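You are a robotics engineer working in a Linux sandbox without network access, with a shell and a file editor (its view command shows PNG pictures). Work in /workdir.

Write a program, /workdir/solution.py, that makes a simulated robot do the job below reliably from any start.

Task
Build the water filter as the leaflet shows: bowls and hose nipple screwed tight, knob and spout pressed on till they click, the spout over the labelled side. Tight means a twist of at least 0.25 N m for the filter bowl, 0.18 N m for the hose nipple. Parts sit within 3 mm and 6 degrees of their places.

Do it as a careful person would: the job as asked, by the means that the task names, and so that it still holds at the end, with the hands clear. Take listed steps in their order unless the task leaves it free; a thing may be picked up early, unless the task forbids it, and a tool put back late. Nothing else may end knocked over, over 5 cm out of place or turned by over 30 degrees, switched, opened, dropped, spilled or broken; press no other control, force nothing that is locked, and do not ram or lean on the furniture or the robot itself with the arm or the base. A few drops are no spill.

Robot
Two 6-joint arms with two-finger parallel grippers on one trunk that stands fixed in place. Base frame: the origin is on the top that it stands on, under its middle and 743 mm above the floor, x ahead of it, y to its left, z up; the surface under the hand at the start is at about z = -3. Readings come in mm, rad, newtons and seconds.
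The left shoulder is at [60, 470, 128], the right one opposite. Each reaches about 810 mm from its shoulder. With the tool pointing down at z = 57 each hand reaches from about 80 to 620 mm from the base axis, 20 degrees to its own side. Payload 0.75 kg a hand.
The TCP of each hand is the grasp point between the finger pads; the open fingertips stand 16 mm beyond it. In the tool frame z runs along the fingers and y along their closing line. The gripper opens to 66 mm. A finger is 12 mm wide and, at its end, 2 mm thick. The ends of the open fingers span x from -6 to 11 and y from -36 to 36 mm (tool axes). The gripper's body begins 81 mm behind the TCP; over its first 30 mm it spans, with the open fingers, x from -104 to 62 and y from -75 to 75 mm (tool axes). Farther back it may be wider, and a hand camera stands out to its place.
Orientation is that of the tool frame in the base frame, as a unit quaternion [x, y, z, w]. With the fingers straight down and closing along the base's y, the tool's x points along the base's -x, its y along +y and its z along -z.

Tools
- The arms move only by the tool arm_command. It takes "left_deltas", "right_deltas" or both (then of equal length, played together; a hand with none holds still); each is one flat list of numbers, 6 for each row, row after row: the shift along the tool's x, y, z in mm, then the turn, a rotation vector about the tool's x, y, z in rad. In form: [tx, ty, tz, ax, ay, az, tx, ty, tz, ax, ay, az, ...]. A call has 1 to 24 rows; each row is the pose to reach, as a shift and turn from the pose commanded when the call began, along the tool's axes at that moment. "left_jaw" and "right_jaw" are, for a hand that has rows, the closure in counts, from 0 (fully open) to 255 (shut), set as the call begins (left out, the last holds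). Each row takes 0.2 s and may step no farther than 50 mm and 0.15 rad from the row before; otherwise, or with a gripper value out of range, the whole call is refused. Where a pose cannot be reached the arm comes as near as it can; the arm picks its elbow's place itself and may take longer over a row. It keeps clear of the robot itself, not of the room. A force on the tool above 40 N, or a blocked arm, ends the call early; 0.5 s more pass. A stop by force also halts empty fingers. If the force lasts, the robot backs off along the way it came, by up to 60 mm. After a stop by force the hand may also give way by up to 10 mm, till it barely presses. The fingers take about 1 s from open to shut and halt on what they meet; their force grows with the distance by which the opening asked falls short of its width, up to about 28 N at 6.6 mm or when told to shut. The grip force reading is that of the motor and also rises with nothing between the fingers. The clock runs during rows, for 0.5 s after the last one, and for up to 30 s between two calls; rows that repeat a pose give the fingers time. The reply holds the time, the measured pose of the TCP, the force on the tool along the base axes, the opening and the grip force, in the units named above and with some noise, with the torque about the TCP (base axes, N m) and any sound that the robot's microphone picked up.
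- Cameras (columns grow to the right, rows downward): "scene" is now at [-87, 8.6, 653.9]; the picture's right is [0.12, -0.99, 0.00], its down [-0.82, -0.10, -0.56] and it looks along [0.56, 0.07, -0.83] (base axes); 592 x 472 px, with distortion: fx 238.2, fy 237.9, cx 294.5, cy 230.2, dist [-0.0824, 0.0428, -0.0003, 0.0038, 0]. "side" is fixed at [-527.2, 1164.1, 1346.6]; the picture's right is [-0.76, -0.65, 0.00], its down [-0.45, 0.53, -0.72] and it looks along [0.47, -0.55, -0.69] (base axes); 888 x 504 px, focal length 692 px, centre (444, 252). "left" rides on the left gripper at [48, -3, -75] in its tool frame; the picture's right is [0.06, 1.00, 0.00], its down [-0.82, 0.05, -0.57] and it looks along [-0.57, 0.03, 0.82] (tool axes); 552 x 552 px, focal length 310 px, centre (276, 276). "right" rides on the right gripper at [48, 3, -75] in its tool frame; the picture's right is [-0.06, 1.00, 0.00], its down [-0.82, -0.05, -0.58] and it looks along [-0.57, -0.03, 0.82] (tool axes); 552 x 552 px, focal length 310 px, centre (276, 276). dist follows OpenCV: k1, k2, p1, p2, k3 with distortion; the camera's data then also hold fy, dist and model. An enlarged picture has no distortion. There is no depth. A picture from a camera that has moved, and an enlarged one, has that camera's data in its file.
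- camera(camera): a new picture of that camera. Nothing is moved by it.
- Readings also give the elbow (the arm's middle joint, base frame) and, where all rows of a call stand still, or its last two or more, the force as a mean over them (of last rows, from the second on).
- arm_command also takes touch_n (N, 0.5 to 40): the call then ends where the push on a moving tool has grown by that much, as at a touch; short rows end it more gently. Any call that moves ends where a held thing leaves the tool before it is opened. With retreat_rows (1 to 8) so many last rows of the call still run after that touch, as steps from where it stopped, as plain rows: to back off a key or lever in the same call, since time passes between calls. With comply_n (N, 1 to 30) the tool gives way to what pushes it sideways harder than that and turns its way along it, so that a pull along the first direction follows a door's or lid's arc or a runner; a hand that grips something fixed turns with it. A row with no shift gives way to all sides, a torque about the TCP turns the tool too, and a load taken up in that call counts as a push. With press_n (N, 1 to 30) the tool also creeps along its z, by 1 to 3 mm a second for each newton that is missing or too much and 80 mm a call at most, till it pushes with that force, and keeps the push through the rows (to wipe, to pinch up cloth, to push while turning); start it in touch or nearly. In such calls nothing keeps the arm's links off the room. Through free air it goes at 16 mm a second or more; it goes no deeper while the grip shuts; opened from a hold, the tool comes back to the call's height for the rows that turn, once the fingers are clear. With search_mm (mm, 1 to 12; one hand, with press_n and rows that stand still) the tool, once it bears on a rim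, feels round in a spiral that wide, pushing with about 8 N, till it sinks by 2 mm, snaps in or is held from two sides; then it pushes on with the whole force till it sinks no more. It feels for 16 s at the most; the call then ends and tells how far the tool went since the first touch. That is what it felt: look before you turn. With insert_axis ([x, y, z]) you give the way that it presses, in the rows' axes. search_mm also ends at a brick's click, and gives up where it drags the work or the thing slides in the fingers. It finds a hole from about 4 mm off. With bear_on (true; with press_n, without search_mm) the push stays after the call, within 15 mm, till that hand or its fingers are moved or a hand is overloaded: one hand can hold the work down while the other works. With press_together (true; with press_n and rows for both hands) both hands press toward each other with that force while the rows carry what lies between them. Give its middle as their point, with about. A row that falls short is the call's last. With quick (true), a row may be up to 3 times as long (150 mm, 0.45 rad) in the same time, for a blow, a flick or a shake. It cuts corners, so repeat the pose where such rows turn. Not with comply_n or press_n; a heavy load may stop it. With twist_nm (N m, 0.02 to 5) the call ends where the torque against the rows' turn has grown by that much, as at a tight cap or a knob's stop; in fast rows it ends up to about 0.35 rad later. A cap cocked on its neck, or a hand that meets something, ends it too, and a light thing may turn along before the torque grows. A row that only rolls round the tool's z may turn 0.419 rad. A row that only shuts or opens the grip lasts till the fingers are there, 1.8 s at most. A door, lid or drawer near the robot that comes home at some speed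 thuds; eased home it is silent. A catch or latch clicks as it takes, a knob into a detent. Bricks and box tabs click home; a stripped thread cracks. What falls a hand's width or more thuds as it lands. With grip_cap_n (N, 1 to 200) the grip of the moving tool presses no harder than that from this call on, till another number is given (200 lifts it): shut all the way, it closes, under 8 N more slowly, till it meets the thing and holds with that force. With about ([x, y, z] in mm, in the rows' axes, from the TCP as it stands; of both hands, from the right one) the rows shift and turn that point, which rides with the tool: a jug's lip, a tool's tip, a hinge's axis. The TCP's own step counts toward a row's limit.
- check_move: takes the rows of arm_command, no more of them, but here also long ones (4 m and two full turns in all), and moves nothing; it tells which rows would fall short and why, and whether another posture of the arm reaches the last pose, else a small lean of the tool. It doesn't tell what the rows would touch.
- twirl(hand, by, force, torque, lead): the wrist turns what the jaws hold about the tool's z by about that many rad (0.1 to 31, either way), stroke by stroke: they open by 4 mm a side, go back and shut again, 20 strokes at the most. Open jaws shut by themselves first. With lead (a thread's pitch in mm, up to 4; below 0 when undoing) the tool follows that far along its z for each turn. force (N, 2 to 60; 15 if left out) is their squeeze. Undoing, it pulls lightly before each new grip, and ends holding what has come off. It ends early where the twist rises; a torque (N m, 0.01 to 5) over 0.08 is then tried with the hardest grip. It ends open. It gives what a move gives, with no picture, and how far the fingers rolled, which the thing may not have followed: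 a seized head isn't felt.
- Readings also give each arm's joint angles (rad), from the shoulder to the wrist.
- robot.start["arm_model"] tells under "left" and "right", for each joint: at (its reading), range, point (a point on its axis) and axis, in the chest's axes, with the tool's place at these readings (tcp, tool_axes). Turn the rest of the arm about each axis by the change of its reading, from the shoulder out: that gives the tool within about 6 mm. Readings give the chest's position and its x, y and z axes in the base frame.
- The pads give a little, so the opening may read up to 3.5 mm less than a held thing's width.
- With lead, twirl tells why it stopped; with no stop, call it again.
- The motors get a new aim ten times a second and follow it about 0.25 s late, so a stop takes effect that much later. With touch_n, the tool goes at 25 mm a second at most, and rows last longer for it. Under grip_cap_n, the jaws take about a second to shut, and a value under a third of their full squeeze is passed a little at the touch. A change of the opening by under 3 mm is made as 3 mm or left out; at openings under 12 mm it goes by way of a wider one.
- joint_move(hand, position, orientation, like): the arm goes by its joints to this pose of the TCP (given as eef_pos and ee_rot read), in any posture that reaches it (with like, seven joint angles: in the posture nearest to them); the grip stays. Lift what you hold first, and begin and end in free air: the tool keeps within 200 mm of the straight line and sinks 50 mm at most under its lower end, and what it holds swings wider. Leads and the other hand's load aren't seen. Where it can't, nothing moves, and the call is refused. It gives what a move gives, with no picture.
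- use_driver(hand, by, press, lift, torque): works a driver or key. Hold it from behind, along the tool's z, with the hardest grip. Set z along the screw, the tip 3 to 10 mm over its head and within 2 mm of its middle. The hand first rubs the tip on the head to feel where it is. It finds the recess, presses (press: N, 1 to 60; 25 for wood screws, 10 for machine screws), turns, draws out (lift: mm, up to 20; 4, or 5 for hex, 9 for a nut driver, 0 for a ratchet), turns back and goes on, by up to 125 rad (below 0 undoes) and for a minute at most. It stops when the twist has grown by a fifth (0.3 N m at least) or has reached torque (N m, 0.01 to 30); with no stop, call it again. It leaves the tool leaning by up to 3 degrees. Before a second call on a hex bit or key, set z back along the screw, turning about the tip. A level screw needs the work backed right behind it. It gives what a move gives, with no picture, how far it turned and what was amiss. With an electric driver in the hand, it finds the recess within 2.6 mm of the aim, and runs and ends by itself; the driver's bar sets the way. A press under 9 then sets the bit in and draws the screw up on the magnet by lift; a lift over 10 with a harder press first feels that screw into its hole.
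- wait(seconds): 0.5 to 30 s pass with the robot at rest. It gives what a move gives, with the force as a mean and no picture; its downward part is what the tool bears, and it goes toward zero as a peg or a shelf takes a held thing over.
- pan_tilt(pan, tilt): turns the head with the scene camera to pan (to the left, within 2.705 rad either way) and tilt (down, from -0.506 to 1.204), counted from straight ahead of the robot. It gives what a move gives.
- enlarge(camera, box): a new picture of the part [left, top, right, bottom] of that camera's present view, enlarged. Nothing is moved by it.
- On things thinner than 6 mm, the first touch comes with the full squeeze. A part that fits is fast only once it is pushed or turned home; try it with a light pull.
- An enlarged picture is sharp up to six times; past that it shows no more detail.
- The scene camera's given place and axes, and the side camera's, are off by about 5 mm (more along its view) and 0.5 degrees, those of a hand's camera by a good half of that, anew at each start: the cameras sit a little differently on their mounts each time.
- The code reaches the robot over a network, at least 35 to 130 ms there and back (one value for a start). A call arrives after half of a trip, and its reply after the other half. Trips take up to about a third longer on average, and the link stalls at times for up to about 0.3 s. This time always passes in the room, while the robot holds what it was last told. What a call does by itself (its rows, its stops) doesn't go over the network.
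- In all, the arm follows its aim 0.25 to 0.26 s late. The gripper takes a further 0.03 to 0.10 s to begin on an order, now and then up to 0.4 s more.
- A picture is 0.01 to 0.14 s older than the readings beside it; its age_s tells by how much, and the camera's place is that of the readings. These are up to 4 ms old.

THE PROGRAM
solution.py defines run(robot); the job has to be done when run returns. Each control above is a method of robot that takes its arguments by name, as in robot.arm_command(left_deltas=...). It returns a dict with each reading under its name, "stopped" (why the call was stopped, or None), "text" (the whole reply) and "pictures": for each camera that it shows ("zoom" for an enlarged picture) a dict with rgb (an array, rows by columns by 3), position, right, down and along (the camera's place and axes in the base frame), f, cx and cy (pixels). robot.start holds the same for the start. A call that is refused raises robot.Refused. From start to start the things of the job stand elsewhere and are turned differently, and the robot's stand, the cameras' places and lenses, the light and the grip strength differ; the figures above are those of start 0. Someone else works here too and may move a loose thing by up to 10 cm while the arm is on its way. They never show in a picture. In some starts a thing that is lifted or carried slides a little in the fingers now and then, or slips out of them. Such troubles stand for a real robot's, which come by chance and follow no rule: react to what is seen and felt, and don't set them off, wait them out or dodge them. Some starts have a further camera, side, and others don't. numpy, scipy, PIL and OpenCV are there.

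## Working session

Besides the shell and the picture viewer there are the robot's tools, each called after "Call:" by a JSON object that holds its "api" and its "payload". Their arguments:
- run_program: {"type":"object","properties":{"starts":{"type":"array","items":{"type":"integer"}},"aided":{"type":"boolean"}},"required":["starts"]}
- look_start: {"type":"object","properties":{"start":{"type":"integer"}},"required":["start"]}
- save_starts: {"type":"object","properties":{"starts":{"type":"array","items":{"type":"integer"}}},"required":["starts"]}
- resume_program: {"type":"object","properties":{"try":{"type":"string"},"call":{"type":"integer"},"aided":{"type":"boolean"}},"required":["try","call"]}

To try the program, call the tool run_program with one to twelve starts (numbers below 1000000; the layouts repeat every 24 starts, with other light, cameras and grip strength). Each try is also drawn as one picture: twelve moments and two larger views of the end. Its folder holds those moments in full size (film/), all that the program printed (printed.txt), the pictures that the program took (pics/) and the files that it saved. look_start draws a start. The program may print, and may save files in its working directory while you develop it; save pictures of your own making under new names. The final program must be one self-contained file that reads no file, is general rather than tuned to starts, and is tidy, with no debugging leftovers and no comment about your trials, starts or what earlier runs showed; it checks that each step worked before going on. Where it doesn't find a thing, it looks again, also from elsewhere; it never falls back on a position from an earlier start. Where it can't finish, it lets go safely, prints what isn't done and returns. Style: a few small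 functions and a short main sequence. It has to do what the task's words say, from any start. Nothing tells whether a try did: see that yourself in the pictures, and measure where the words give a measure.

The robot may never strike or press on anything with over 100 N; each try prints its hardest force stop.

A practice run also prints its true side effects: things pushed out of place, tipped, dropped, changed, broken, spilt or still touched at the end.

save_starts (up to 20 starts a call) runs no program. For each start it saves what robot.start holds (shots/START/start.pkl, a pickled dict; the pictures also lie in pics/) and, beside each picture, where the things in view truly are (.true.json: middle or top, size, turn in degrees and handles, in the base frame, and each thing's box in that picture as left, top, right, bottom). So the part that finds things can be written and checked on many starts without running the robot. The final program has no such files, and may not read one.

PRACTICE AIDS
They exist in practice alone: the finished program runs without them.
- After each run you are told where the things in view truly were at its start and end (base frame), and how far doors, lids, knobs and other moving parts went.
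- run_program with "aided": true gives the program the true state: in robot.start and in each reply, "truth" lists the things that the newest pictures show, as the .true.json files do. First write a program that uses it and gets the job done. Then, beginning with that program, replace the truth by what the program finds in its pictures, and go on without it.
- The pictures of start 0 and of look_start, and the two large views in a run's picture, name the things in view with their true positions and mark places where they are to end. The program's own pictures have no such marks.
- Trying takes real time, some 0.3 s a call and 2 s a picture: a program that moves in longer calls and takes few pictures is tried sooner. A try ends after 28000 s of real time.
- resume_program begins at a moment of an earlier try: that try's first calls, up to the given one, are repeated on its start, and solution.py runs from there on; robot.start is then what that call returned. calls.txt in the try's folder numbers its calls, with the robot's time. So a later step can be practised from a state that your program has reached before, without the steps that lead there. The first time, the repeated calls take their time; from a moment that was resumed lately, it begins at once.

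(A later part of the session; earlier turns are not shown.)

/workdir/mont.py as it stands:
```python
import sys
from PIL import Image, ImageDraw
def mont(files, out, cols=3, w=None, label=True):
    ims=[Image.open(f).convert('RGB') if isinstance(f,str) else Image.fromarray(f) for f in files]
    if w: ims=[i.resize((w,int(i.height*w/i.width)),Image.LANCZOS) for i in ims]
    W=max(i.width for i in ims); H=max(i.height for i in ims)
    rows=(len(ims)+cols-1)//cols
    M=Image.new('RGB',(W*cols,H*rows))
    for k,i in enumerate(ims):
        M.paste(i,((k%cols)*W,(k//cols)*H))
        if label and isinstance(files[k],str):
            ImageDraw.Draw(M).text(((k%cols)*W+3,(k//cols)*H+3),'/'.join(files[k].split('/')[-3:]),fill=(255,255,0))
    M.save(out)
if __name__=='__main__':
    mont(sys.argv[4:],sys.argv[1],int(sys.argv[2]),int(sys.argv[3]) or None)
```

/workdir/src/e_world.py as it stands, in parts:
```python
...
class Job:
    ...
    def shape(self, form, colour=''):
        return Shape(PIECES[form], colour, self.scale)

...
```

```bash
cd /workdir && cat src/f_handle.py src/g_job.py src/z_dev.py
```

```text
# ------------------------------------------------------------------ taking and placing

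HOVER = 50
TURNS = spin(Z, np.arange(24) * 15 * DEG)
# How far a part may be from where it is thought to be: a shift and a turn, along and about x, y and z.
STANDING = np.array([4, 4, 0.08, 0.001, 0.001, 0])
PLACED = np.array([1, 1, 3, 0.03, 0.03, 0])
HELD = np.array([0.1, 0.1, 0.1, 0.001, 0.003, 0])
SLIPPED = np.array([2, 0.3, 3, 0.02, 0.08, 0])


def holds(job, part):
    """The poses, in tool axes, in which a part may be held, and what each costs."""
    kind = part.kind
    sides = [-30.33, 30.33] if kind.form == 'seal' else [0]
    turns = np.r_[-135:-40:15, 45:140:15] * DEG if kind.form == 'spout' else [0]
    tilt, side, turn = np.array(list(itertools.product(np.arange(-0.6, 1.25, 0.15), sides, turns))).T
    height = kind.floor * job.scale + 4 * np.cos(tilt) + 5.1 * abs(np.sin(tilt))
    held = inv(spin(Z, turn) @ shift(0, side * job.scale, height) @ spin(Y, np.pi - tilt) @ shift(*-PINCH))
    balls = job.balls(part)
    gaps = norm(apply(held, balls[:, :3])[:, :, None] - HAND_BALLS[:, :3], axis=3) - balls[:, 3:] - HAND_BALLS[:, 3]
    clear = gaps.min((1, 2)) > 7
    costs = 1.5 * abs(tilt - 0.1) + (3 * np.cos(turn) ** 2 if kind.form == 'spout' else 0)
    return held[clear], costs[clear]


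def jaw_room(job, part):
    """The opening with which the fingers come to a part and leave it."""
    return min(part.kind.waist * job.scale + (11 if part.kind.form == 'seal' else 18), 66)


def easiest(job, arm, part, pose, held, rise):
    """For each hold, the cost of the easiest way to take or leave the part at a pose, and how it is turned for that."""
    turns = TURNS[:1] if part.kind.form == 'spout' else TURNS
    tools = pose @ turns @ inv(held)[:, None]
    stations = ([tools @ shift(z=-back) for back in (0, HOVER / 2, HOVER)] + [shift(z=up) @ tools for up in (rise / 2, rise)])
    costs = strain(arm, np.stack(stations, 2).reshape(-1, 5, 4, 4), jaw_room(job, part), job.solids(part))
    costs = costs.reshape(len(held), -1)
    return costs.min(1), turns[costs.argmin(1)]


def rise(job, part, pose):
    """How far the part has to go up from a pose to be free."""
    if job.plate().distance(origin(pose) * [1, 1, 0]) < 0:
        return max(job.head[2, 3] + part.kind.top * job.scale - pose[2, 3], 0) + 14
    return 35


def plan(job, part, source, goal):
    """The cheapest way for one hand to move the part from one pose to another: cost, arm, hold and first turn."""
    held, costs = holds(job, part)
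    plans = []
    for arm in job.arms:
        taking, turns = easiest(job, arm, part, source, held, rise(job, part, source))
        total = costs + taking
        if np.isfinite(total).any():
            total += easiest(job, arm, part, goal, held, rise(job, part, goal))[0]
        plans.append((total.min(), arm, held[total.argmin()], turns[total.argmin()]))
    return min(plans, key=lambda entry: entry[0])


def free_spots(job, part, near):
    """A few upright poses on open table, the roomiest near a point first."""
    grid = np.mgrid[90:480:15.0, -450:451:15.0, job.table + 5:job.table + 6].reshape(3, -1).T
    room = np.min([solid.distance(grid) for solid in job.clutter(part)], 0) - part.kind.radius
    merits = np.minimum(room, 55) - 0.15 * norm((grid - near)[:, :2] * [0.4, 1], axis=1)
    spots = apart([(merit, shift(*spot[:2], job.table)) for merit, spot in zip(merits[room > 20], grid[room > 20])], 60)
    return [pose for _, pose in spots[:6]]


def close_ups(job, arm, part, margin=16):
    middle = origin(part.pose @ shift(z=part.kind.height * job.scale / 2))
    size = job.scale * (part.kind.radius + 0.4 * part.kind.height) + margin
    views = [arm.look(middle, size)]
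    if part.name == 'spout':
        views.insert(0, job.overlook(middle, 1.4 * size))
    for view in views:
        view.blockers = job.blockers(part)
    return views


def best_fit(job, part, views, doubt, frame):
    """The score and pose of the part in the views, where its pose is known within `doubt` about `frame`."""
    shape = job.shape(part.kind.form, part.kind.colour)
    if part.name == 'spout':
        doubt = doubt + [0, 0, 0.1, 0.005, 0.005, 0.015] * doubt[:1]
    guesses = [part.pose, hunt(views[0], shape, part.pose, doubt, frame, max(doubt[0], 2))]
    return max((sighting(views, shape, guess, doubt, frame) for guess in guesses), key=lambda fit: fit[0])


def examine(job, arm, part, doubt):
    """Measures the pose of a part that isn't carried; tells how far it is from where it was thought to be."""
    score, pose = best_fit(job, part, close_ups(job, arm, part), doubt, shift(*origin(part.pose)))
    if score < 0.4 * part.kind.usual:
        raise Trouble(f'the {part.name} is not where it should be')
    moved, part.pose = norm(origin(pose - part.pose)), pose
    return moved


def check_grip(job, arm):
    waist = arm.part.kind.waist * job.scale
    if abs(arm.gap + 1 - waist) > 2.3 + 0.05 * waist:
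        raise Trouble(f'the {arm.part.name} is not in the hand')


def check_hold(job, arm):
    """Looks whether the part still sits in the hand as it did, and else how it does."""
    check_grip(job, arm)
    part, pinch = arm.part, arm.pose @ shift(*PINCH)
    part.pose = arm.pose @ arm.held
    views = close_ups(job, arm, part)
    (score, pose), (slipped_score, slipped) = (best_fit(job, part, views, doubt, pinch) for doubt in (HELD, SLIPPED))
    if slipped_score > 1.25 * score + 0.03:
        score, pose = slipped_score, slipped
    if score < 0.35 * part.kind.usual:
        raise Trouble(f'the {part.name} has shifted in the hand')
    part.pose, arm.held = pose, inv(arm.pose) @ pose


def approach(job, arm, tool, opening):
    """Brings the empty hand to hover behind a pose."""
    arm.opening = opening
    job.go(arm, arm.within_reach(tool @ shift(z=-HOVER)))


def take(job, arm, part, held, turn):
    approach(job, arm, part.pose @ turn @ inv(held), max(jaw_room(job, part), 40))
    examine(job, arm, part, STANDING)
    short = shift(z=-min(part.kind.height - part.kind.floor + 8, 24))
    arm.opening = jaw_room(job, part)
    arm.glide(part.pose @ turn @ inv(held) @ short, 10)
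    if examine(job, arm, part, STANDING / 2) > 4:
        raise Trouble(f'the {part.name} has moved')
    tool = part.pose @ turn @ inv(held)
    arm.settle(tool @ short, PINCH, 1.2, 2)
    arm.glide(tool, 8, free=False)
    if norm(arm.miss(tool, PINCH)) > 5:
        raise Trouble(f'the fingers do not get round the {part.name}')
    arm.settle(tool, PINCH, 0.9, 0.9)
    arm.grip(0)
    arm.part, arm.held = part, held
    check_grip(job, arm)
    examine(job, arm, part, STANDING / 4 + (part.kind.height > 100) * np.array([0, 0, 0, 0.01, 0.01, 0]))
    arm.held = inv(arm.pose) @ part.pose
    arm.glide(shift(z=rise(job, part, part.pose)) @ arm.pose, 10, free=False)


def lower(arm, goal, height):
    """Lowers the held part onto a pose from so far above it, until it bears; tells how far above it stopped."""
    tip, seated = origin(arm.held), goal @ inv(arm.held)
    give = arm.pose[2, 3] - arm.tool(arm.q + sag(arm.q, 2.5) - sag(arm.q))[2, 3]
    for up in np.linspace(height, -0.5, int(height / 3) + 2)[1:]:
        arm.nudge(shift(z=up) @ seated, tip, free=False)
        if arm.miss(seated, tip)[2] > up + 1.2 + give:
            break
    return arm.miss(seated, tip)[2]


def insert(arm, goal, depth):
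    """Tries to bring the held part in from just above its mouth, pushing once it has entered."""
    short = lower(arm, goal, depth + 3)
    for force in np.arange(4, arm.part.kind.force + 1, 4):
        if 0.8 < short < depth - 3:
            arm.push(arm.angles(shift(z=-min(short, 3)) @ arm.pose), force)
            short = arm.miss(goal @ inv(arm.held), origin(arm.held))[2]
    return short < 2


def put(job, arm, goal, depth):
    """Carries the held part over its goal and brings it down; it has little play on the last `depth` of the way."""
    part = arm.part
    height = rise(job, part, goal)
    (cost,), (turn,) = easiest(job, arm, part, goal, arm.held[None], height)
    if not np.isfinite(cost):
        raise Trouble(f'the {part.name} cannot be put down as it is held')
    goal = goal @ turn

    def line_up(up):
        check_hold(job, arm)
        tool = shift(z=up) @ goal @ inv(arm.held)
        arm.glide(tool, 12)
        arm.settle(tool, origin(arm.held), 0.7)

    job.go(arm, arm.angles(shift(z=height) @ goal @ inv(arm.held)))
    if height > depth + 50:
        line_up(height - 6)
        line_up(depth + 12)
    for _ in range(5):
        line_up(depth + 3)
        if insert(arm, goal, depth):
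            part.pose = goal
            return
        arm.glide(shift(z=depth + 9) @ goal @ inv(arm.held), 6, free=False)
    raise Trouble(f'the {part.name} does not go in')


def back_off(arm):
    tool = arm.pose
    arm.glide(tool @ shift(z=-HOVER / 2), 10, free=False)
    arm.opening = max(arm.opening, 40)
    arm.glide(tool @ shift(z=-HOVER))


def let_go(job, arm):
    arm.follow([arm.q], free=False)
    arm.grip(jaw_room(job, arm.part))
    arm.part = None
    back_off(arm)


# ------------------------------------------------------------------ the steps

STEPS = ([('sieve', INLET), ('nipple', INLET)] + [('seal', socket) for socket in SOCKETS]
         + [(f'{filling} cartridge', socket) for filling, socket in zip(('sediment', 'carbon', 'clay'), SOCKETS)]
         + [(name, socket) for name in ('plug', 'bowl') for socket in SOCKETS] + [('knob', STEM), ('spout', OUTLET)])
TWISTS = {'nipple': 0.18, 'bowl': 0.25}
PITCHES = {'nipple': 2.0, 'bowl': 3.0}


def target(job, part, place, height):
    """The part's pose at a height over its place; a plug goes by the cartridge under it."""
    pose = job.on_head(*place, height) @ spin(Z, np.pi)
    if part.name == 'plug':
        tops = [origin(other.pose @ shift(z=100 * job.scale)) for other in job.parts if other.kind.form == 'cartridge']
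        pose[:2, 3] = min(tops, key=lambda top: norm(top - origin(pose)))[:2]
    return pose


def proud(job, part, place):
    """How far the part stands above its seat; infinite if it is beside it or crooked."""
    offset = origin(inv(target(job, part, place, part.kind.seat)) @ part.pose)
    return offset[2] if norm(offset[:2]) < 3 and lean(part.pose) < (15 if part.name == 'seal' else 5) * DEG else np.inf


def move(job, part, goal, depth):
    """Takes the part to a pose; gives the arm that still holds it there."""
    _, arm, held, turn = plan(job, part, part.pose, goal)
    take(job, arm, part, held, turn)
    put(job, arm, goal, depth)
    return arm


def choose(job, name, place):
    """The loose part to use next. It is first handed across by way of the table if that is much easier."""
    loose = [part for part in job.parts if part.name == name and not part.fitted and part.pose is not None]
    if not loose:
        raise Trouble(f'no {name} is in sight')
    goal = target(job, loose[0], place, loose[0].kind.rest)
    ways = [(plan(job, part, part.pose, goal)[0], part, None) for part in loose]
    if min(way[0] for way in ways) > 7:
        ways += [(3 + plan(job, part, part.pose, spot)[0] + plan(job, part, spot, goal)[0], part, spot)
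                 for part in loose for spot in free_spots(job, part, np.array([150, 0, 0]))]
    cost, part, spot = min(ways, key=lambda way: way[0])
    if not np.isfinite(cost):
        raise Trouble(f'no {name} is within reach')
    if spot is not None:
        let_go(job, move(job, part, spot, 0))
    return part


def best_hand(job, tools, opening, part):
    """The arm and the tool pose, out of several, that are easiest to come to."""
    stations = np.stack([tools, tools @ shift(z=-HOVER)], 1)
    costs = np.array([strain(arm, stations, opening, job.solids(part)) for arm in job.arms]) - 3 * lean(tools)
    if not np.isfinite(costs).any():
        raise Trouble(f'no hand gets to the {part.name}')
    side, best = np.unravel_index(costs.argmin(), costs.shape)
    return job.arms[side], tools[best]


def tamp(job, part, place):
    """Pats a seal flat with both fingertips, where it stands highest and opposite."""
    opening = 57.5 * job.scale
    high = np.arctan2(part.pose[1, 2], part.pose[0, 2]) + np.pi / 2
    over = (shift(*origin(job.on_head(*place, 20))) @ spin(Z, high + np.array([0, np.pi, 0.3, np.pi + 0.3]))[:, None]
            @ spin(Y, np.pi - np.array([0, 0.3, -0.3])) @ shift(-3.5, 0, -17)).reshape(-1, 4, 4)
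    arm, tool = best_hand(job, over, opening, part)
    approach(job, arm, tool, opening)
    arm.glide(tool)
    arm.settle(tool, PINCH, 0.6)
    arm.glide(shift(z=-16.5 * job.scale) @ tool, 4, free=False)
    arm.push(arm.angles(shift(z=-16.5 * job.scale) @ tool), 4)
    arm.opening -= 6
    arm.glide(tool, 6, free=False)
    arm.glide(tool @ shift(z=-HOVER))
    part.pose = target(job, part, place, part.kind.seat)
    examine(job, arm, part, PLACED)


def screw(job, part, place):
    """Turns a part in, stroke by stroke, until two strokes in a row end at more than the twist asked for."""
    kind, opening = part.kind, part.kind.waist * job.scale + 10
    seated = job.on_head(*place, kind.seat + kind.floor) @ spin(Y, np.pi) @ shift(z=-17)
    height = proud(job, part, place)
    arm = min(job.arms, key=lambda arm: norm(origin(arm.shoulder - seated)))

    def wound_back(up):
        return arm.tool(np.r_[arm.angles(shift(z=up) @ seated)[:5], -2.85])

    arm.opening = opening
    job.go(arm, arm.within_reach(wound_back(height + 26)))
    arm.settle(wound_back(height + 22), PINCH, 1.0, 2)
    arm.glide(wound_back(height), 8)
    stops = 0
    for _ in range(9):
        arm.settle(wound_back(height), PINCH, 0.6)
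        arm.grip(0)
        q = arm.q
        arm.push(q, 6)
        stopped = arm.roll(1.5 if stops else 5.7, 0.1 if stops else 0.41, twist_nm=TWISTS[part.name] + 0.06)
        if job.link.heard('crack'):
            raise Trouble(f'the thread of the {part.name} has cracked')
        stops = stops + 1 if stopped else 0
        height = max(height - (arm.q - q)[5] / (2 * np.pi) * PITCHES[part.name], 0)
        arm.opening = opening
        arm.follow([arm.q], free=False)
        arm.take_aim()
        if stops == 2:
            break
        arm.roll((q - arm.q)[5])
    part.pose = target(job, part, place, kind.seat)
    arm.opening = 66
    arm.glide(shift(z=26) @ arm.pose, 10)
    examine(job, arm, part, PLACED)
    if stops < 2:
        raise Trouble(f'the {part.name} does not get tight')


def press_home(job, arm, part):
    q = arm.q
    for force in range(6, 60, 4):
        stopped = arm.push(q, force)
        if job.link.heard('snap', 'click'):
            return
        if stopped:
            break
    raise Trouble(f'the {part.name} did not click')


def press(job, part, place):
    """Presses on a part's top with the shut fingers."""
    top = job.on_head(*place, part.kind.rest + part.kind.height)
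    tools = (top @ TURNS[:, None] @ spin(Y, np.pi - np.array([0, 0.15, 0.3])) @ shift(-3.5, 0, -17)).reshape(-1, 4, 4)
    arm, tool = best_hand(job, tools, 8, part)
    approach(job, arm, tool, 8)
    arm.glide(shift(z=5) @ tool)
    arm.settle(shift(z=5) @ tool, PINCH, 1.0)
    arm.glide(tool, 3, free=False)
    press_home(job, arm, part)
    back_off(arm)
    examine(job, arm, part, PLACED)


def try_to_fit(job, name, place):
    part = choose(job, name, place)
    kind = part.kind
    arm = move(job, part, target(job, part, place, kind.rest), (kind.mouth - kind.rest) * job.scale)
    if name == 'spout':
        press_home(job, arm, part)
    let_go(job, arm)
    part.pose = target(job, part, place, 2 if name == 'seal' else kind.rest)
    examine(job, arm, part, PLACED)
    if proud(job, part, place) > kind.rest - kind.seat + 3:
        raise Trouble(f'the {name} is not in its place')
    if name == 'seal':
        for _ in range(3):
            if proud(job, part, place) + 30 * lean(part.pose) > 1.3:
                tamp(job, part, place)
    elif name in TWISTS:
        screw(job, part, place)
    elif name == 'knob':
        press(job, part, place)
    part.fitted = True


def recover(job):
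    for arm in job.arms:
        if arm.part is not None and arm.gap > 2:
            raise RuntimeError('holding')
        arm.part = None
        if abs(arm.q - Arm.PARKED).max() > 0.1:
            arm.grip(max(arm.opening, 20))
            job.park(arm)
    take_stock(job, table_views(job))


def fit(job, name, place):
    for _ in range(2):
        try:
            return try_to_fit(job, name, place)
        except Trouble as trouble:
            recover(job)
    raise Trouble('gave up')


def run(robot):
    job = Job(robot)
    get_bearings(job)
    for name, place in STEPS:
        fit(job, name, place)
    for arm in job.arms:
        job.park(arm)


# ---- development only
import pickle, sys, time, traceback, base64
np.set_printoptions(precision=1, suppress=True, linewidth=200)
DEV = dict(n=0, t=0, views=[], fits=[], calls=[], truth=[], job=None, states=[])
LOG = open('log.txt', 'w')
def say(*a): print('[%d %.0fs]' % (DEV['n'], DEV['t']), *a, file=LOG, flush=True)
def stack(k=6):
    f = sys._getframe(2); names = []
    while f and len(names) < k:
        if f.f_code.co_name not in names[-1:] and f.f_code.co_name != 'wrapped': names.append(f.f_code.co_name)
        f = f.f_back
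    return names
def hook(owner, name, before=None, after=None):
    space = globals() if owner is None else None
    inner = space[name] if owner is None else getattr(owner, name)
    def wrapped(*a, **k):
        memo = before(*a, **k) if before else None
        out = inner(*a, **k)
        if after: after(out, memo, *a, **k)
        return out
    if owner is None: space[name] = wrapped
    else: setattr(owner, name, wrapped)
def a_call(r, memo, self, control, **kw):
    DEV['n'] += 1; DEV['t'] = self.readings['t']
    if r.get('truth'): DEV['truth'] = r['truth']
    DEV['calls'].append(dict(n=DEV['n'], control=control, by=stack(), kw=kw, r={k: v for k, v in r.items() if k != 'pictures'}))
    news = [l for l in r['text'].split('\n') if control in ('arm_command', 'joint_move') and l and not l.startswith(('left_', 'right_', 'chest', 'head pan', 'left joints', 'right joints', 't:'))]
    if news or r.get('stopped'): say('NEWS', stack()[1:5], r.get('stopped'), news)
hook(Link, 'call', None, a_call)
def form(shape): return next((k for k, p in PIECES.items() if p is shape.pieces), 'fingers')
def a_refine(out, memo, views, shape, pose, spread, frame=None, reaches=None):
    for v in views:
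        if not hasattr(v, 'id'):
            v.id = len(DEV['views'])
            DEV['views'].append(dict(n=DEV['n'], f=v.focal, cx=v.centre[0] + .5, cy=v.centre[1] + .5, clear=cv2.imencode('.png', v.clear)[1], jpg=cv2.imencode('.jpg', np.clip(v.rgb * .8, 0, 255).astype(np.uint8), [1, 95, 7, 0x111111])[1]))
    DEV['fits'].append(dict(n=DEV['n'], by=stack(8), views=[(v.id, v.pose, [(form(s), p) for s, p in v.blockers]) for v in views], form=form(shape), colour=shape.colour, scale=shape.scale, start=pose, spread=spread, frame=frame, pose=out[0], share=out[1]))
hook(None, 'refine', None, a_refine)
hook(None, 'sighting', None, lambda out, memo, *a, **k: DEV['fits'][-1].update(score=out[0]))
hook(Job, '__init__', None, lambda out, memo, self, robot: DEV.update(job=self))
def state(job):
    return dict(n=DEV['n'], head=job.head, scale=job.scale, rack=job.rack, stand=job.stand, scene_pose=job.scene_pose, errors=[a.errors for a in job.arms], brackets=[a.bracket for a in job.arms], gains=[a.camera.gain for a in job.arms] + [job.scene.gain], parts=[(p.pose, p.fitted) for p in job.parts], arms=[(a.aim, a.aim_known, a.opening, a.droop.copy(), a.friction.copy()) for a in job.arms])
def b_fit(job, name, place): DEV['states'].append(state(job)); say('=== STEP', STEPS.index((name, place)), name)
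hook(None, 'fit', b_fit)
def tl(pose): return pose[:2, 2] / DEG
def a_examine(out, memo, job, arm, part=None, *a, **k):
    part = part or arm.part
    F = [f for f in DEV['fits'][-4:] if f['n'] == DEV['n']]
    for f in F: f['chosen'] = f['pose'] is part.pose
    rel = inv(job.head) @ part.pose
    say(' see', stack()[0], part.name[:6], arm.name[0], 'score', ' '.join('%.2f' % f.get('score', 0) for f in F), 'moved', origin(part.pose - memo), 'tilt', tl(part.pose), 'head', origin(rel) / job.scale, 'gap %.1f' % arm.gap)
hook(None, 'examine', lambda job, arm, part, *a, **k: part.pose, a_examine)
hook(None, 'check_hold', lambda job, arm: arm.pose @ arm.held, a_examine)
hook(Arm, 'settle', lambda *a, **k: DEV['n'], lambda out, n, arm, goal, tip, *a, **k: say('   settle', stack()[0], DEV['n'] - n, arm.miss(goal, tip)))
hook(None, 'lower', None, lambda out, memo, arm, goal, *a, **k: say('  lowered', arm.miss(goal @ inv(arm.held), origin(arm.held)), 'F', arm.link.readings[arm.name + '_force']))
hook(None, 'take', lambda job, arm, part, held, *a: say(' take', part.name, arm.name, origin(part.pose), 'tilt %.2f' % np.arctan2(-held[0, 2], -held[2, 2])))
hook(Arm, 'push', None, lambda out, memo, arm, q, force: say('   push', force, arm.miss(arm.tool(q), PINCH), 'F', arm.link.readings[arm.name + '_force']))
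hook(Arm, 'roll', lambda arm, *a, **k: arm.q, lambda out, q, arm, *a, **k: k and say('   rolled %.2f' % (arm.q - q)[5], 'z %.1f' % ((arm.pose - DEV['job'].head)[2, 3] / DEV['job'].scale), 'F', arm.link.readings[arm.name + '_force'], 'M', arm.link.readings[arm.name + '_ft_torque'], arm.gap))
hook(Trouble, '__init__', lambda self, *a: say('TROUBLE', *a, stack()))
RESUME = None
def resumed(robot):
    st = pickle.loads(base64.b64decode(RESUME))
    pictures = {name: robot.camera(camera=name)['pictures'][name] for name in ('left', 'right', 'scene')}
    robot.start = dict(robot.wait(seconds=.5), pictures=pictures)
    DEV['n'] = st['n'] + 4
    global get_bearings
    def get_bearings(job):
        job.head, job.scale, job.rack, job.stand, job.scene_pose = (st[k] for k in ('head', 'scale', 'rack', 'stand', 'scene_pose'))
        job.scene = Camera(job.link, 'scene', pictures['scene']); job.scene.gain = st['gains'][2]
        for a, e, b, g, s in zip(job.arms, st['errors'], st['brackets'], st['gains'], st['arms']):
            a.errors, a.bracket, a.camera.gain = e, b, g; a.aim, a.aim_known, a.opening, a.droop, a.friction = s
        for p, (pose, fitted) in zip(job.parts, st['parts']): p.pose, p.fitted = pose, fitted
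    done = sum(f for _, f in st['parts'])
    global fit
    inner = fit
    def fit(job, name, place):
        if done <= STEPS.index((name, place)) < done + st['count']: inner(job, name, place)
_run = run
def run(robot):
    t0 = time.time()
    try:
        if RESUME: resumed(robot)
        _run(robot)
    except Exception: traceback.print_exc(file=LOG); print(traceback.format_exc()[-200:])
    job = DEV.pop('job'); DEV['state'] = state(job); pickle.dump(DEV, open('log.pkl', 'wb')); LOG.flush()
    print('fitted %d, real %.0f s, cpu %.0f' % (sum(p.fitted for p in job.parts), time.time() - t0, time.process_time()))
```

```bash
cd /workdir && ./lg 018_start0 | tail -48; echo; ./lg 018_start25 | tail -12; cat dev/lib.py; cat dev/resume.py; cat dev/tr.py; cat dev/show.py; cat dev/cmp.py
```

```text
[445 595s] take bowl left [414.5 59.5 -3.8] tilt 0.15
[448 604s] see take bowl l score 0.41 0.41 moved [-0.5 0.3 0. ] tilt [0.1 0.1] head [120.7 -37.7 -39.3] gap 59.2
[450 606s] see take bowl l score 0.45 0.44 moved [0. -0.1 0. ] tilt [0.1 0.1] head [120.7 -37.8 -39.3] gap 59.2
[450 606s] settle take 0 [0.8 0.2 1.5]
[454 610s] settle take 3 [0.5 -0.3 -0.7]
[456 611s] see take bowl l score 0.54 0.52 moved [-0.1 0. 0. ] tilt [0.1 0.2] head [120.7 -37.8 -39.3] gap 39.2
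[459 616s] see line_up bowl l score 0.46 0.42 0.46 0.38 moved [0.1 0. 0. ] tilt [-0.1 -0.2] head [2. 102.2 133.8] gap 39.2
[460 618s] settle line_up 0 [-0.2 0.5 0.1]
[461 618s] see line_up bowl l score 0.44 0.45 0.45 0.37 moved [-0.1 -0.3 0.1] tilt [-0.1 -0.1] head [-0.4 101.2 129.7] gap 39.2
[465 624s] settle line_up 3 [0.3 0.3 -1. ]
[466 624s] see line_up bowl l score 0.50 0.51 0.49 0.42 moved [-0.1 0.3 -0.4] tilt [0. -0.1] head [0.1 101.7 24.4] gap 39.2
[468 626s] settle line_up 1 [0.4 -0.1 -0.3]
[470 628s] lowered [1.5 -0.5 4.9] F [1.8, -2.0, 2.6]
[472 629s] see line_up bowl l score 0.50 0.49 0.52 0.32 moved [0.4 -0.2 -0.1] tilt [-0.2 0.1] head [1.5 101. 21.7] gap 39.2
[478 634s] settle line_up 5 [-0.2 -0.8 0.6]
[481 636s] lowered [-0.8 1. -0.1] F [2.0, -2.7, 6.1]
[486 641s] see try_to_fit bowl l score 0.60 0.55 moved [-0.2 0.6 -0.1] tilt [0.2 0.2] head [-0.3 101.6 10.2] gap 59.2
[491 654s] settle screw 2 [0.7 0.5 0.6]
[494 657s] settle screw 2 [-0.4 -0.2 0.2]
[496 659s] push 6 [0. -0.1 -0.1] F [-0.4, 1.0, 9.0]
[497 663s] rolled 5.68 z 157.7 F [-1.3, 1.5, 5.2] M [0.05, -0.02, 0.15] 39.2
[500 668s] settle screw 1 [-0.3 0.1 0.2]
[502 670s] push 6 [-0.1 -0.1 -0.1] F [3.5, -3.4, 11.6]
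[503 674s] rolled 5.69 z 155.0 F [-0.1, -0.5, 3.7] M [-0.28, 0.22, 0.08] 39.0
[506 679s] settle screw 1 [-0. 0.6 -0. ]
[508 682s] push 6 [-0.1 -0.1 -0. ] F [2.0, -2.0, 8.2]
[509 684s] NEWS ['roll', 'screw', 'try_to_fit', 'fit'] stopped in row 7 (left hand): the torque grew by the amount asked;
[509 684s] rolled 2.00 z 153.9 F [1.2, 1.6, 0.5] M [-0.06, -0.03, -0.95] 39.5
[513 688s] settle screw 1 [-0.5 -0.3 0.4]
[515 690s] push 6 [-0.1 0.1 -0.2] F [3.1, -3.2, 12.4]
[516 691s] NEWS ['roll', 'screw', 'try_to_fit', 'fit'] stopped in row 2 (left hand): the torque grew by the amount asked;
[516 691s] rolled 0.04 z 153.2 F [0.7, 1.2, 1.6] M [0.07, 0.13, -0.82] 39.5
[520 694s] see screw bowl l score 0.59 0.52 moved [-0.3 0.2 -0.2] tilt [0.4 -0.3] head [-0.3 101.1 3.1] gap 66.0
[520 694s] === STEP 12 bowl
[520 694s] take bowl left [508.1 -5.2 -3.8] tilt 0.60
[523 702s] see take bowl l score 0.53 0.14 moved [0.5 0.3 -0. ] tilt [-0.1 0.1] head [219.6 -95.6 -39.3] gap 59.0
[525 704s] see take bowl l score 0.44 0.49 moved [-0.4 0. 0.1] tilt [-0.1 0.3] head [219.2 -95.6 -39.3] gap 59.0
[527 706s] settle take 2 [-0.4 -0.3 0. ]
[530 709s] settle take 2 [0.1 0.2 0.8]
[532 710s] see take bowl l score 0.34 0.37 moved [1.6 -1.3 -0. ] tilt [-1.3 1.7] head [220.9 -96.7 -39.3] gap 38.0
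[535 716s] see line_up bowl l score 0.31 0.31 0.34 0.41 moved [0.1 0.1 0.1] tilt [0.1 -0.5] head [-0.1 1.3 132.9] gap 38.0
[545 724s] settle line_up 9 [0.6 0.5 0.6]
[546 724s] see line_up bowl l score 0.28 0.28 0.31 0.39 moved [0.2 -0.8 -1.1] tilt [0.3 -1.8] head [0.9 -0.2 128.9] gap 38.0
[548 729s] settle line_up 1 [-0.1 0.7 -0. ]
[549 729s] TROUBLE the bowl has shifted in the hand ['check_hold', 'line_up', 'put', 'move', 'try_to_fit', 'fit']
<run_path>.Trouble: the bowl has shifted in the hand
During handling of the above exception, another exception occurred:
RuntimeError: holding

[484 696s] push 20 [0.1 0.3 -0.2] F [2.4, 4.3, 19.9]
[489 702s] see try_to_fit plug r score 0.85 0.85 moved [0.4 0.7 -0.4] tilt [0.3 -0.7] head [0.3 -100. 94.4] gap 39.8
[489 702s] === STEP 11 bowl
[489 702s] take bowl left [421.6 -106.4 -3.7] tilt 0.75
[492 710s] see take bowl l score 0.30 0.37 moved [0.1 -0.8 -0.5] tilt [-0.2 0.3] head [135.1 -132.7 -39.8] gap 57.3
[494 712s] see take bowl l score 0.35 0.36 moved [0.6 -0.4 -0.2] tilt [-0.2 0.3] head [135.8 -133.1 -40. ] gap 57.3
[497 715s] settle take 3 [0.5 -0.7 -0.8]
[505 722s] settle take 7 [-0.3 -0.6 -0.8]
[507 724s] TROUBLE the bowl is not where it should be ['examine', 'take', 'move', 'try_to_fit', 'fit', 'run']
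<run_path>.Trouble: the bowl is not where it should be
During handling of the above exception, another exception occurred:
RuntimeError: holding
import os; os.environ['OMP_NUM_THREADS']='1'; os.environ['OPENBLAS_NUM_THREADS']='1'
import pickle, sys, re, glob, time, numpy as np
sys.path.insert(0,'/workdir')
for _f in sorted(glob.glob('/workdir/src/[a-w]_*.py')): exec(compile(open(_f).read(), _f, 'exec'))
np.set_printoptions(precision=2, suppress=True, linewidth=200)
from mont import mont
class FakeRobot:
    class Refused(Exception): pass
    start = pickle.load(open('/workdir/shots/0/start.pkl','rb'))
def restore(job, st):
    job.head, job.scale, job.rack, job.stand, job.scene_pose = (st[k] for k in ('head','scale','rack','stand','scene_pose'))
    for a,e,b,g in zip(job.arms, st['errors'], st['brackets'], st['gains']): a.errors, a.bracket, a.camera.gain = e, b, g
    for p,(pose,fitted) in zip(job.parts, st['parts']): p.pose, p.fitted = pose, fitted
    return job
def load(run): return pickle.load(open(glob.glob('/workdir/runs/%s/log.pkl' % run)[0],'rb'))
def sub(path, old, new):
    path = glob.glob('/workdir/src/%s*.py' % path)[0]
    s = open(path).read(); assert s.count(old) == 1, (path, old, s.count(old)); open(path, 'w').write(s.replace(old, new))
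def view_of(D, entry, scale):
    k, pose, blockers = entry; d = D['views'][k]
    v = View(dict(d, rgb=np.zeros((8,8,3))), pose); v.rgb = cv2.imdecode(d['jpg'], 1).astype(np.float32) / .8; v.clear = cv2.imdecode(d['clear'], 0)
    v.blockers = [(Shape(PIECES[f], '', scale), p) for f, p in blockers]; return v
def draw(v,S,p,size=300,half=None,dots=True):
    P,_=v.outline(S,p); uv=v.project(apply(p,P if len(P) else S.core)); lo,hi=uv.min(0),uv.max(0); m=(lo+hi)/2; h=half or (hi-lo).max()*.7; k=size/2/h
    im=cv2.warpAffine(np.clip(v.rgb,0,255).astype(np.uint8),np.array([[k,0,size/2-m[0]*k],[0,k,size/2-m[1]*k]]),(size,size))
    for u,c in zip((uv-m)*k+size/2,v.read(v.clear,uv)) if dots else (): cv2.circle(im,tuple(np.round(u*16).astype(int)),14,(0,255,0) if c else (255,0,255),-1,cv2.LINE_AA,4)
    return im
def shape_of(f): return Shape(PIECES[f['form']], f['colour'], f['scale'])
def label(im, text): cv2.putText(im, text, (3, 12), 0, .4, (0,0,0), 3); cv2.putText(im, text, (3, 12), 0, .4, (255,255,0), 1); return im
def sheet(ims, out='/workdir/tmp/s.png', cols=5):
    ims = list(ims); ims += [np.zeros_like(ims[0])] * (-len(ims) % cols if len(ims) > cols else 0)
    cv2.imwrite(out, np.vstack([np.hstack(ims[i:i+cols]) for i in range(0, len(ims), cols)])[..., ::-1])
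TN = {'sieve':'sieve','nipple':'nipple','seal':'seal','cartridge':'cartridge','plug':'plug','bowl':'bowl','knob':'knob','spout':'spout'}
HT = {k.form: k.height for k in KINDS.values()}
def chosen(D):
    out = []
    for n in sorted({f['n'] for f in D['fits'] if 'best_fit' in f['by']}):
        f = max((f for f in D['fits'] if f['n'] == n and 'best_fit' in f['by']), key=lambda f: (f.get('chosen', 0), f.get('score', 0)))
        f['what'] = next(b for b in f['by'][f['by'].index('best_fit') + 1:] if b not in ('examine', '<genexpr>')); f['first'] = next(g for g in D['fits'] if g['n'] == n and 'best_fit' in g['by'])
        c = next(c for c in D['calls'] if c['n'] == n); f['mid'] = origin(f['pose'] @ shift(z=HT[f['form']] * f['scale'] / 2))
        T = [t for t in c['r'].get('truth') or [] if f['form'] in t['name']]
        f['truth'] = min(T, key=lambda t: norm(t['centre'] - f['mid'])) if T else None
        out.append(f)
    return out
def true_frame(F):
    A = np.array([f['mid'] for f in F if f['truth'] and f['what'] != 'check_hold' and f['form'] != 'spout']); B = np.array([f['truth']['centre'] for f in F if f['truth'] and f['what'] != 'check_hold' and f['form'] != 'spout'])
    c = A.mean(0); x = solve(lambda x: (apply(shift(*c) @ to_pose(x * [20,20,20,.004,.004,.01]) @ shift(*-c), B) - A).ravel() / .5, np.zeros(6), 100, 3)
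    x = solve(lambda x: (apply(shift(*c) @ to_pose(x * [20,20,20,.004,.004,.01]) @ shift(*-c), B) - A).ravel() / .5, x, 2, 5)
    return shift(*c) @ to_pose(x * [20,20,20,.004,.004,.01]) @ shift(*-c)
# usage: resume.py RUN STEP COUNT  -> builds solution.py, prints the call number
exec(open('/workdir/dev/lib.py').read())
import base64, subprocess
D = load(sys.argv[1]); st = next(s for s in D['states'] if sum(f for _, f in s['parts']) == int(sys.argv[2])); st['count'] = int(sys.argv[3])
subprocess.run(['/workdir/build.sh', *sys.argv[4:], 'z_dev.py'])
s = open('/workdir/solution.py').read().replace('RESUME = None', 'RESUME = %r' % base64.b64encode(pickle.dumps(st)))
open('/workdir/solution.py', 'w').write(s); print('call', st['n'])
# usage: tr.py RUN name from to : truth changes
exec(open('/workdir/dev/lib.py').read())
D=load(sys.argv[1]); last=None
for c in D['calls']:
    if int(sys.argv[3]) <= c['n'] <= int(sys.argv[4]):
        T=[(t['centre'],t['yaw'],t['tilt']) for t in c['r'].get('truth') or [] if re.search(sys.argv[2], t['name'])]
        h = 'left' if 'left_deltas' in c['kw'] else 'right'
        if T and T!=last: print(c['n'],c['by'][2:5],str(T).replace('.0',''), c['r'].get(h+'_force')); last=T
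# usage: show.py RUN from to [size cols]
exec(open('/workdir/dev/lib.py').read())
D = load(sys.argv[1]); a, b = int(sys.argv[2]), int(sys.argv[3]); size = int(sys.argv[4]) if len(sys.argv) > 4 else 250
ims = []
for n in sorted({f['n'] for f in D['fits'] if a <= f['n'] <= b and 'best_fit' in f['by']}):
    f = max((f for f in D['fits'] if f['n'] == n and 'best_fit' in f['by']), key=lambda f: (f.get('chosen', 0), f.get('score', 0)))
    for e in f['views']: ims.append(label(draw(view_of(D, e, f['scale']), shape_of(f), f['pose'], size), '%d %s %.2f' % (n, next(b for b in f['by'][f['by'].index('best_fit') + 1:] if b not in ('examine', '<genexpr>')), f.get('score', 0))))
sheet(ims, cols=int(sys.argv[5]) if len(sys.argv) > 5 else 5)
exec(open('/workdir/dev/lib.py').read())
for run in sys.argv[2:]:
    D = load(run); F = chosen(D); W = true_frame(F)
    for f in F:
        if f['truth'] and re.search(sys.argv[1], f['form'] + ' ' + f['what']): print(run[-2:], f['n'], f['form'], f['what'][:7], 'err', f['mid'] - apply(W, np.array([f['truth']['centre']]))[0], 'tilt %.1f true' % (lean(f['pose']) / DEG), f['truth']['tilt'])
```

```bash
cd /workdir && python3 dev/show.py 018_start0 520 549 330 4 && cp tmp/s.png tmp/s0.png && python3 dev/show.py 018_start25 492 507 330 4 && python3 -c "
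import cv2,numpy as np
a=cv2.imread('tmp/s0.png');b=cv2.imread('tmp/s.png');b=np.hstack([b,np.zeros((b.shape[0],a.shape[1]-b.shape[1],3),np.uint8)]);cv2.imwrite('tmp/s.png',np.vstack([a,b]))"; python3 dev/tr.py 018_start0 bowl 520 549; python3 dev/tr.py 018_start25 bowl 489 507
```

```text
520 ['close_ups', 'examine', 'screw'] [([305, 205, 114], -101, 0), ([510, -7, 72], -99, 0), ([425, -155, 72], -55, 0)] None
531 ['take', 'move', 'try_to_fit'] [([305, 205, 114], -101, 0), ([512, -8, 72], -99, 0), ([425, -155, 72], -55, 0)] [6.8, -6.6, 1.0]
533 ['glide', 'take', 'move'] [([305, 205, 114], -101, 0), ([512, -8, 110], -99, 0), ([425, -155, 72], -55, 0)] [-5.8, 7.6, -4.2]
534 ['travel', 'go', 'put'] [([305, 205, 114], -101, 0), ([298, 102, 243], -133, 2), ([425, -155, 72], -55, 0)] [2.7, -4.1, 1.1]
536 ['glide', 'line_up', 'put'] [([305, 205, 114], -101, 0), ([298, 102, 240], -133, 2), ([425, -155, 72], -55, 0)] [5.7, -7.8, 3.2]
537 ['nudge', 'settle', 'line_up'] [([305, 205, 114], -101, 0), ([296, 101, 238], -134, 2), ([425, -155, 72], -55, 0)] [-1.7, 2.3, -1.9]
538 ['nudge', 'settle', 'line_up'] [([305, 205, 114], -101, 0), ([297, 102, 237], -134, 2), ([425, -155, 72], -55, 0)] [-2.0, 0.3, -3.6]
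539 ['nudge', 'settle', 'line_up'] [([305, 205, 114], -101, 0), ([298, 102, 238], -133, 2), ([425, -155, 72], -55, 0)] [1.9, -4.4, -0.2]
540 ['nudge', 'settle', 'line_up'] [([305, 205, 114], -101, 0), ([299, 102, 238], -133, 2), ([425, -155, 72], -55, 0)] [0.9, 0.5, -2.0]
541 ['nudge', 'settle', 'line_up'] [([305, 205, 114], -101, 0), ([298, 103, 238], -133, 2), ([425, -155, 72], -55, 0)] [-1.7, 1.1, -4.1]
542 ['nudge', 'settle', 'line_up'] [([305, 205, 114], -101, 0), ([299, 101, 240], -133, 2), ([425, -155, 72], -55, 0)] [-1.9, 1.5, -2.8]
543 ['nudge', 'settle', 'line_up'] [([305, 205, 114], -101, 0), ([297, 101, 239], -133, 2), ([425, -155, 72], -55, 0)] [-1.2, 2.3, -4.4]
544 ['nudge', 'settle', 'line_up'] [([305, 205, 114], -101, 0), ([297, 101, 240], -133, 2), ([425, -155, 72], -55, 0)] [-3.7, 4.3, -6.3]
545 ['nudge', 'settle', 'line_up'] [([305, 205, 114], -101, 0), ([298, 102, 240], -133, 2), ([425, -155, 72], -55, 0)] [-0.2, 1.1, -1.6]
547 ['glide', 'line_up', 'put'] [([305, 205, 114], -101, 0), ([297, 101, 138], -133, 0), ([425, -155, 72], -55, 0)] [-0.2, -0.6, 0.6]
548 ['nudge', 'settle', 'line_up'] [([305, 205, 114], -101, 0), ([298, 105, 137], -133, 0), ([425, -155, 72], -55, 0)] [-4.0, 2.9, -3.2]
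549 ['close_ups', 'check_hold', 'line_up'] [([305, 205, 114], -101, 0), ([298, 105, 137], -133, 1), ([425, -155, 72], -55, 0)] None
489 ['close_ups', 'examine', 'try_to_fit'] [([411, -118, 70], -98, 0), ([531, -155, 70], -95, 0), ([416, -238, 70], -122, 0)] None
```

View /workdir/tmp/s.png

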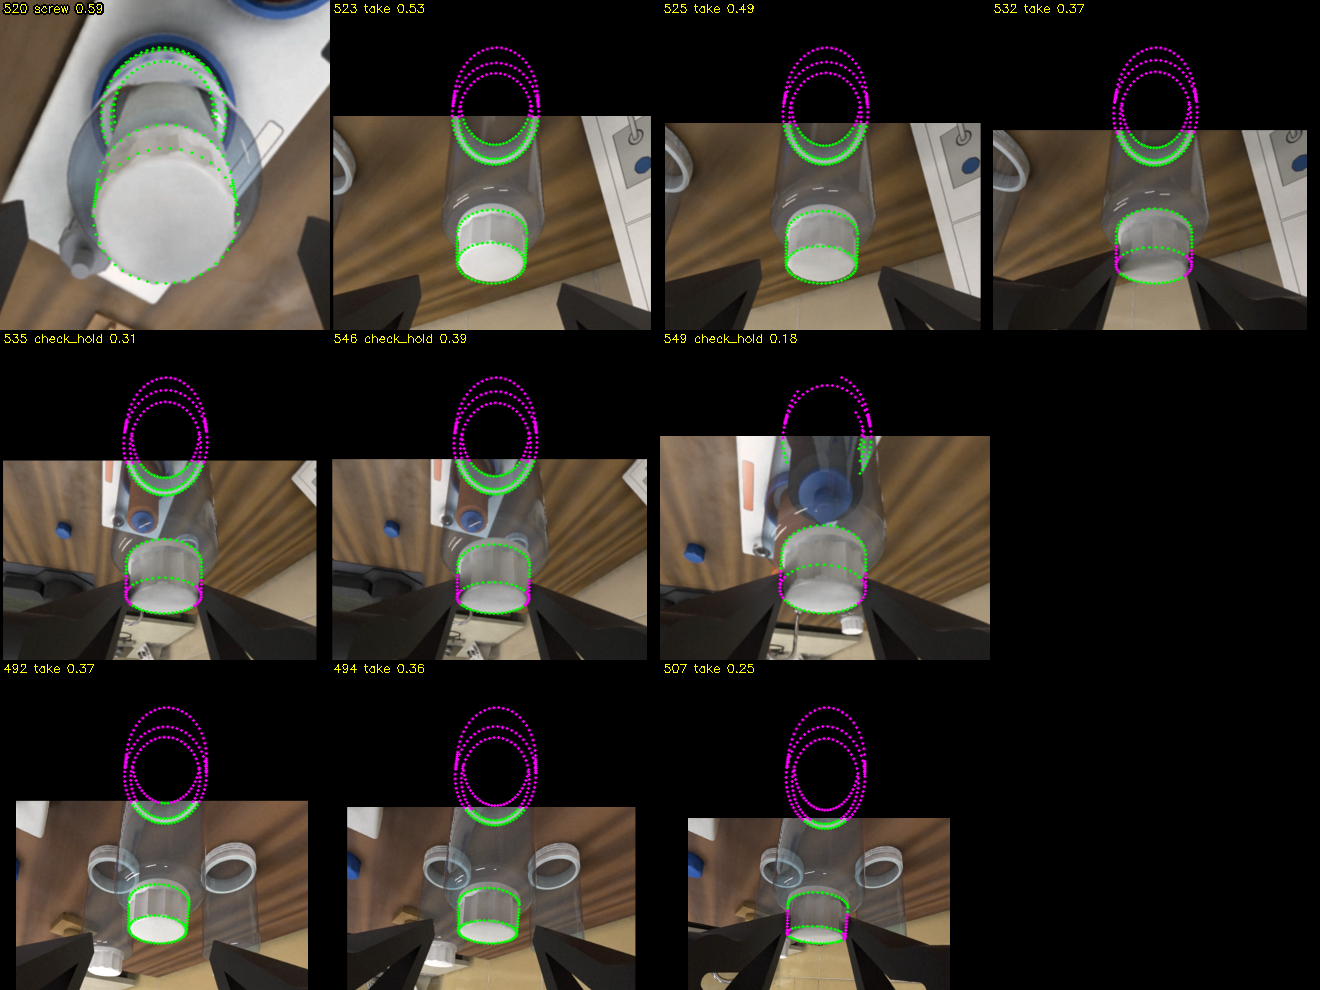

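```bash
cd /workdir && cat dev/prof.py && python3 dev/prof.py nipple 0,1,2,3,4,5,6,7 018_start0 018_start25 018_start29 2>&1 | tail -5
```

```text
# fits profile parameters to all upright views of a form
exec(open('/workdir/dev/lib.py').read())
def gather(form, runs):
    out = []
    for run in runs:
        D = load(run); F = chosen(D)
        if not F: continue
        st = D['state']; table = st['head'][2, 3] - HEAD_HEIGHT * st['scale']
        for f in F:
            if f['form'] == form and f['truth'] and f['truth']['tilt'] == 0: out.append((view_of(D, f['views'][-1], f['scale']), f, table, st))
    return out
def enhance(im, size=600):
    im = cv2.resize(im, (size, size)).astype(np.float32); l = np.log(im + 6); d = l - cv2.GaussianBlur(l, (0, 0), 12)
    return np.clip(128 + 50 * (l - l.mean()) + 420 * d, 0, 255).astype(np.uint8)
if __name__ == '__main__':
    G = gather(sys.argv[1], sys.argv[3:]); print([(f['n'], f['what']) for v, f, *_ in G])
    sheet([enhance(G[int(k)][0].rgb, 420) for k in sys.argv[2].split(',')], cols=3)
[(79, 'take'), (91, 'take'), (93, 'take'), (100, 'take'), (103, 'check_hold'), (113, 'try_to_fit'), (158, 'screw'), (75, 'take'), (77, 'take'), (87, 'check_hold'), (99, 'try_to_fit'), (150, 'screw'), (79, 'take'), (81, 'take'), (86, 'take'), (89, 'check_hold'), (101, 'try_to_fit'), (113, 'take'), (115, 'take'), (118, 'take'), (131, 'check_hold'), (136, 'check_hold'), (141, 'check_hold')]
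```

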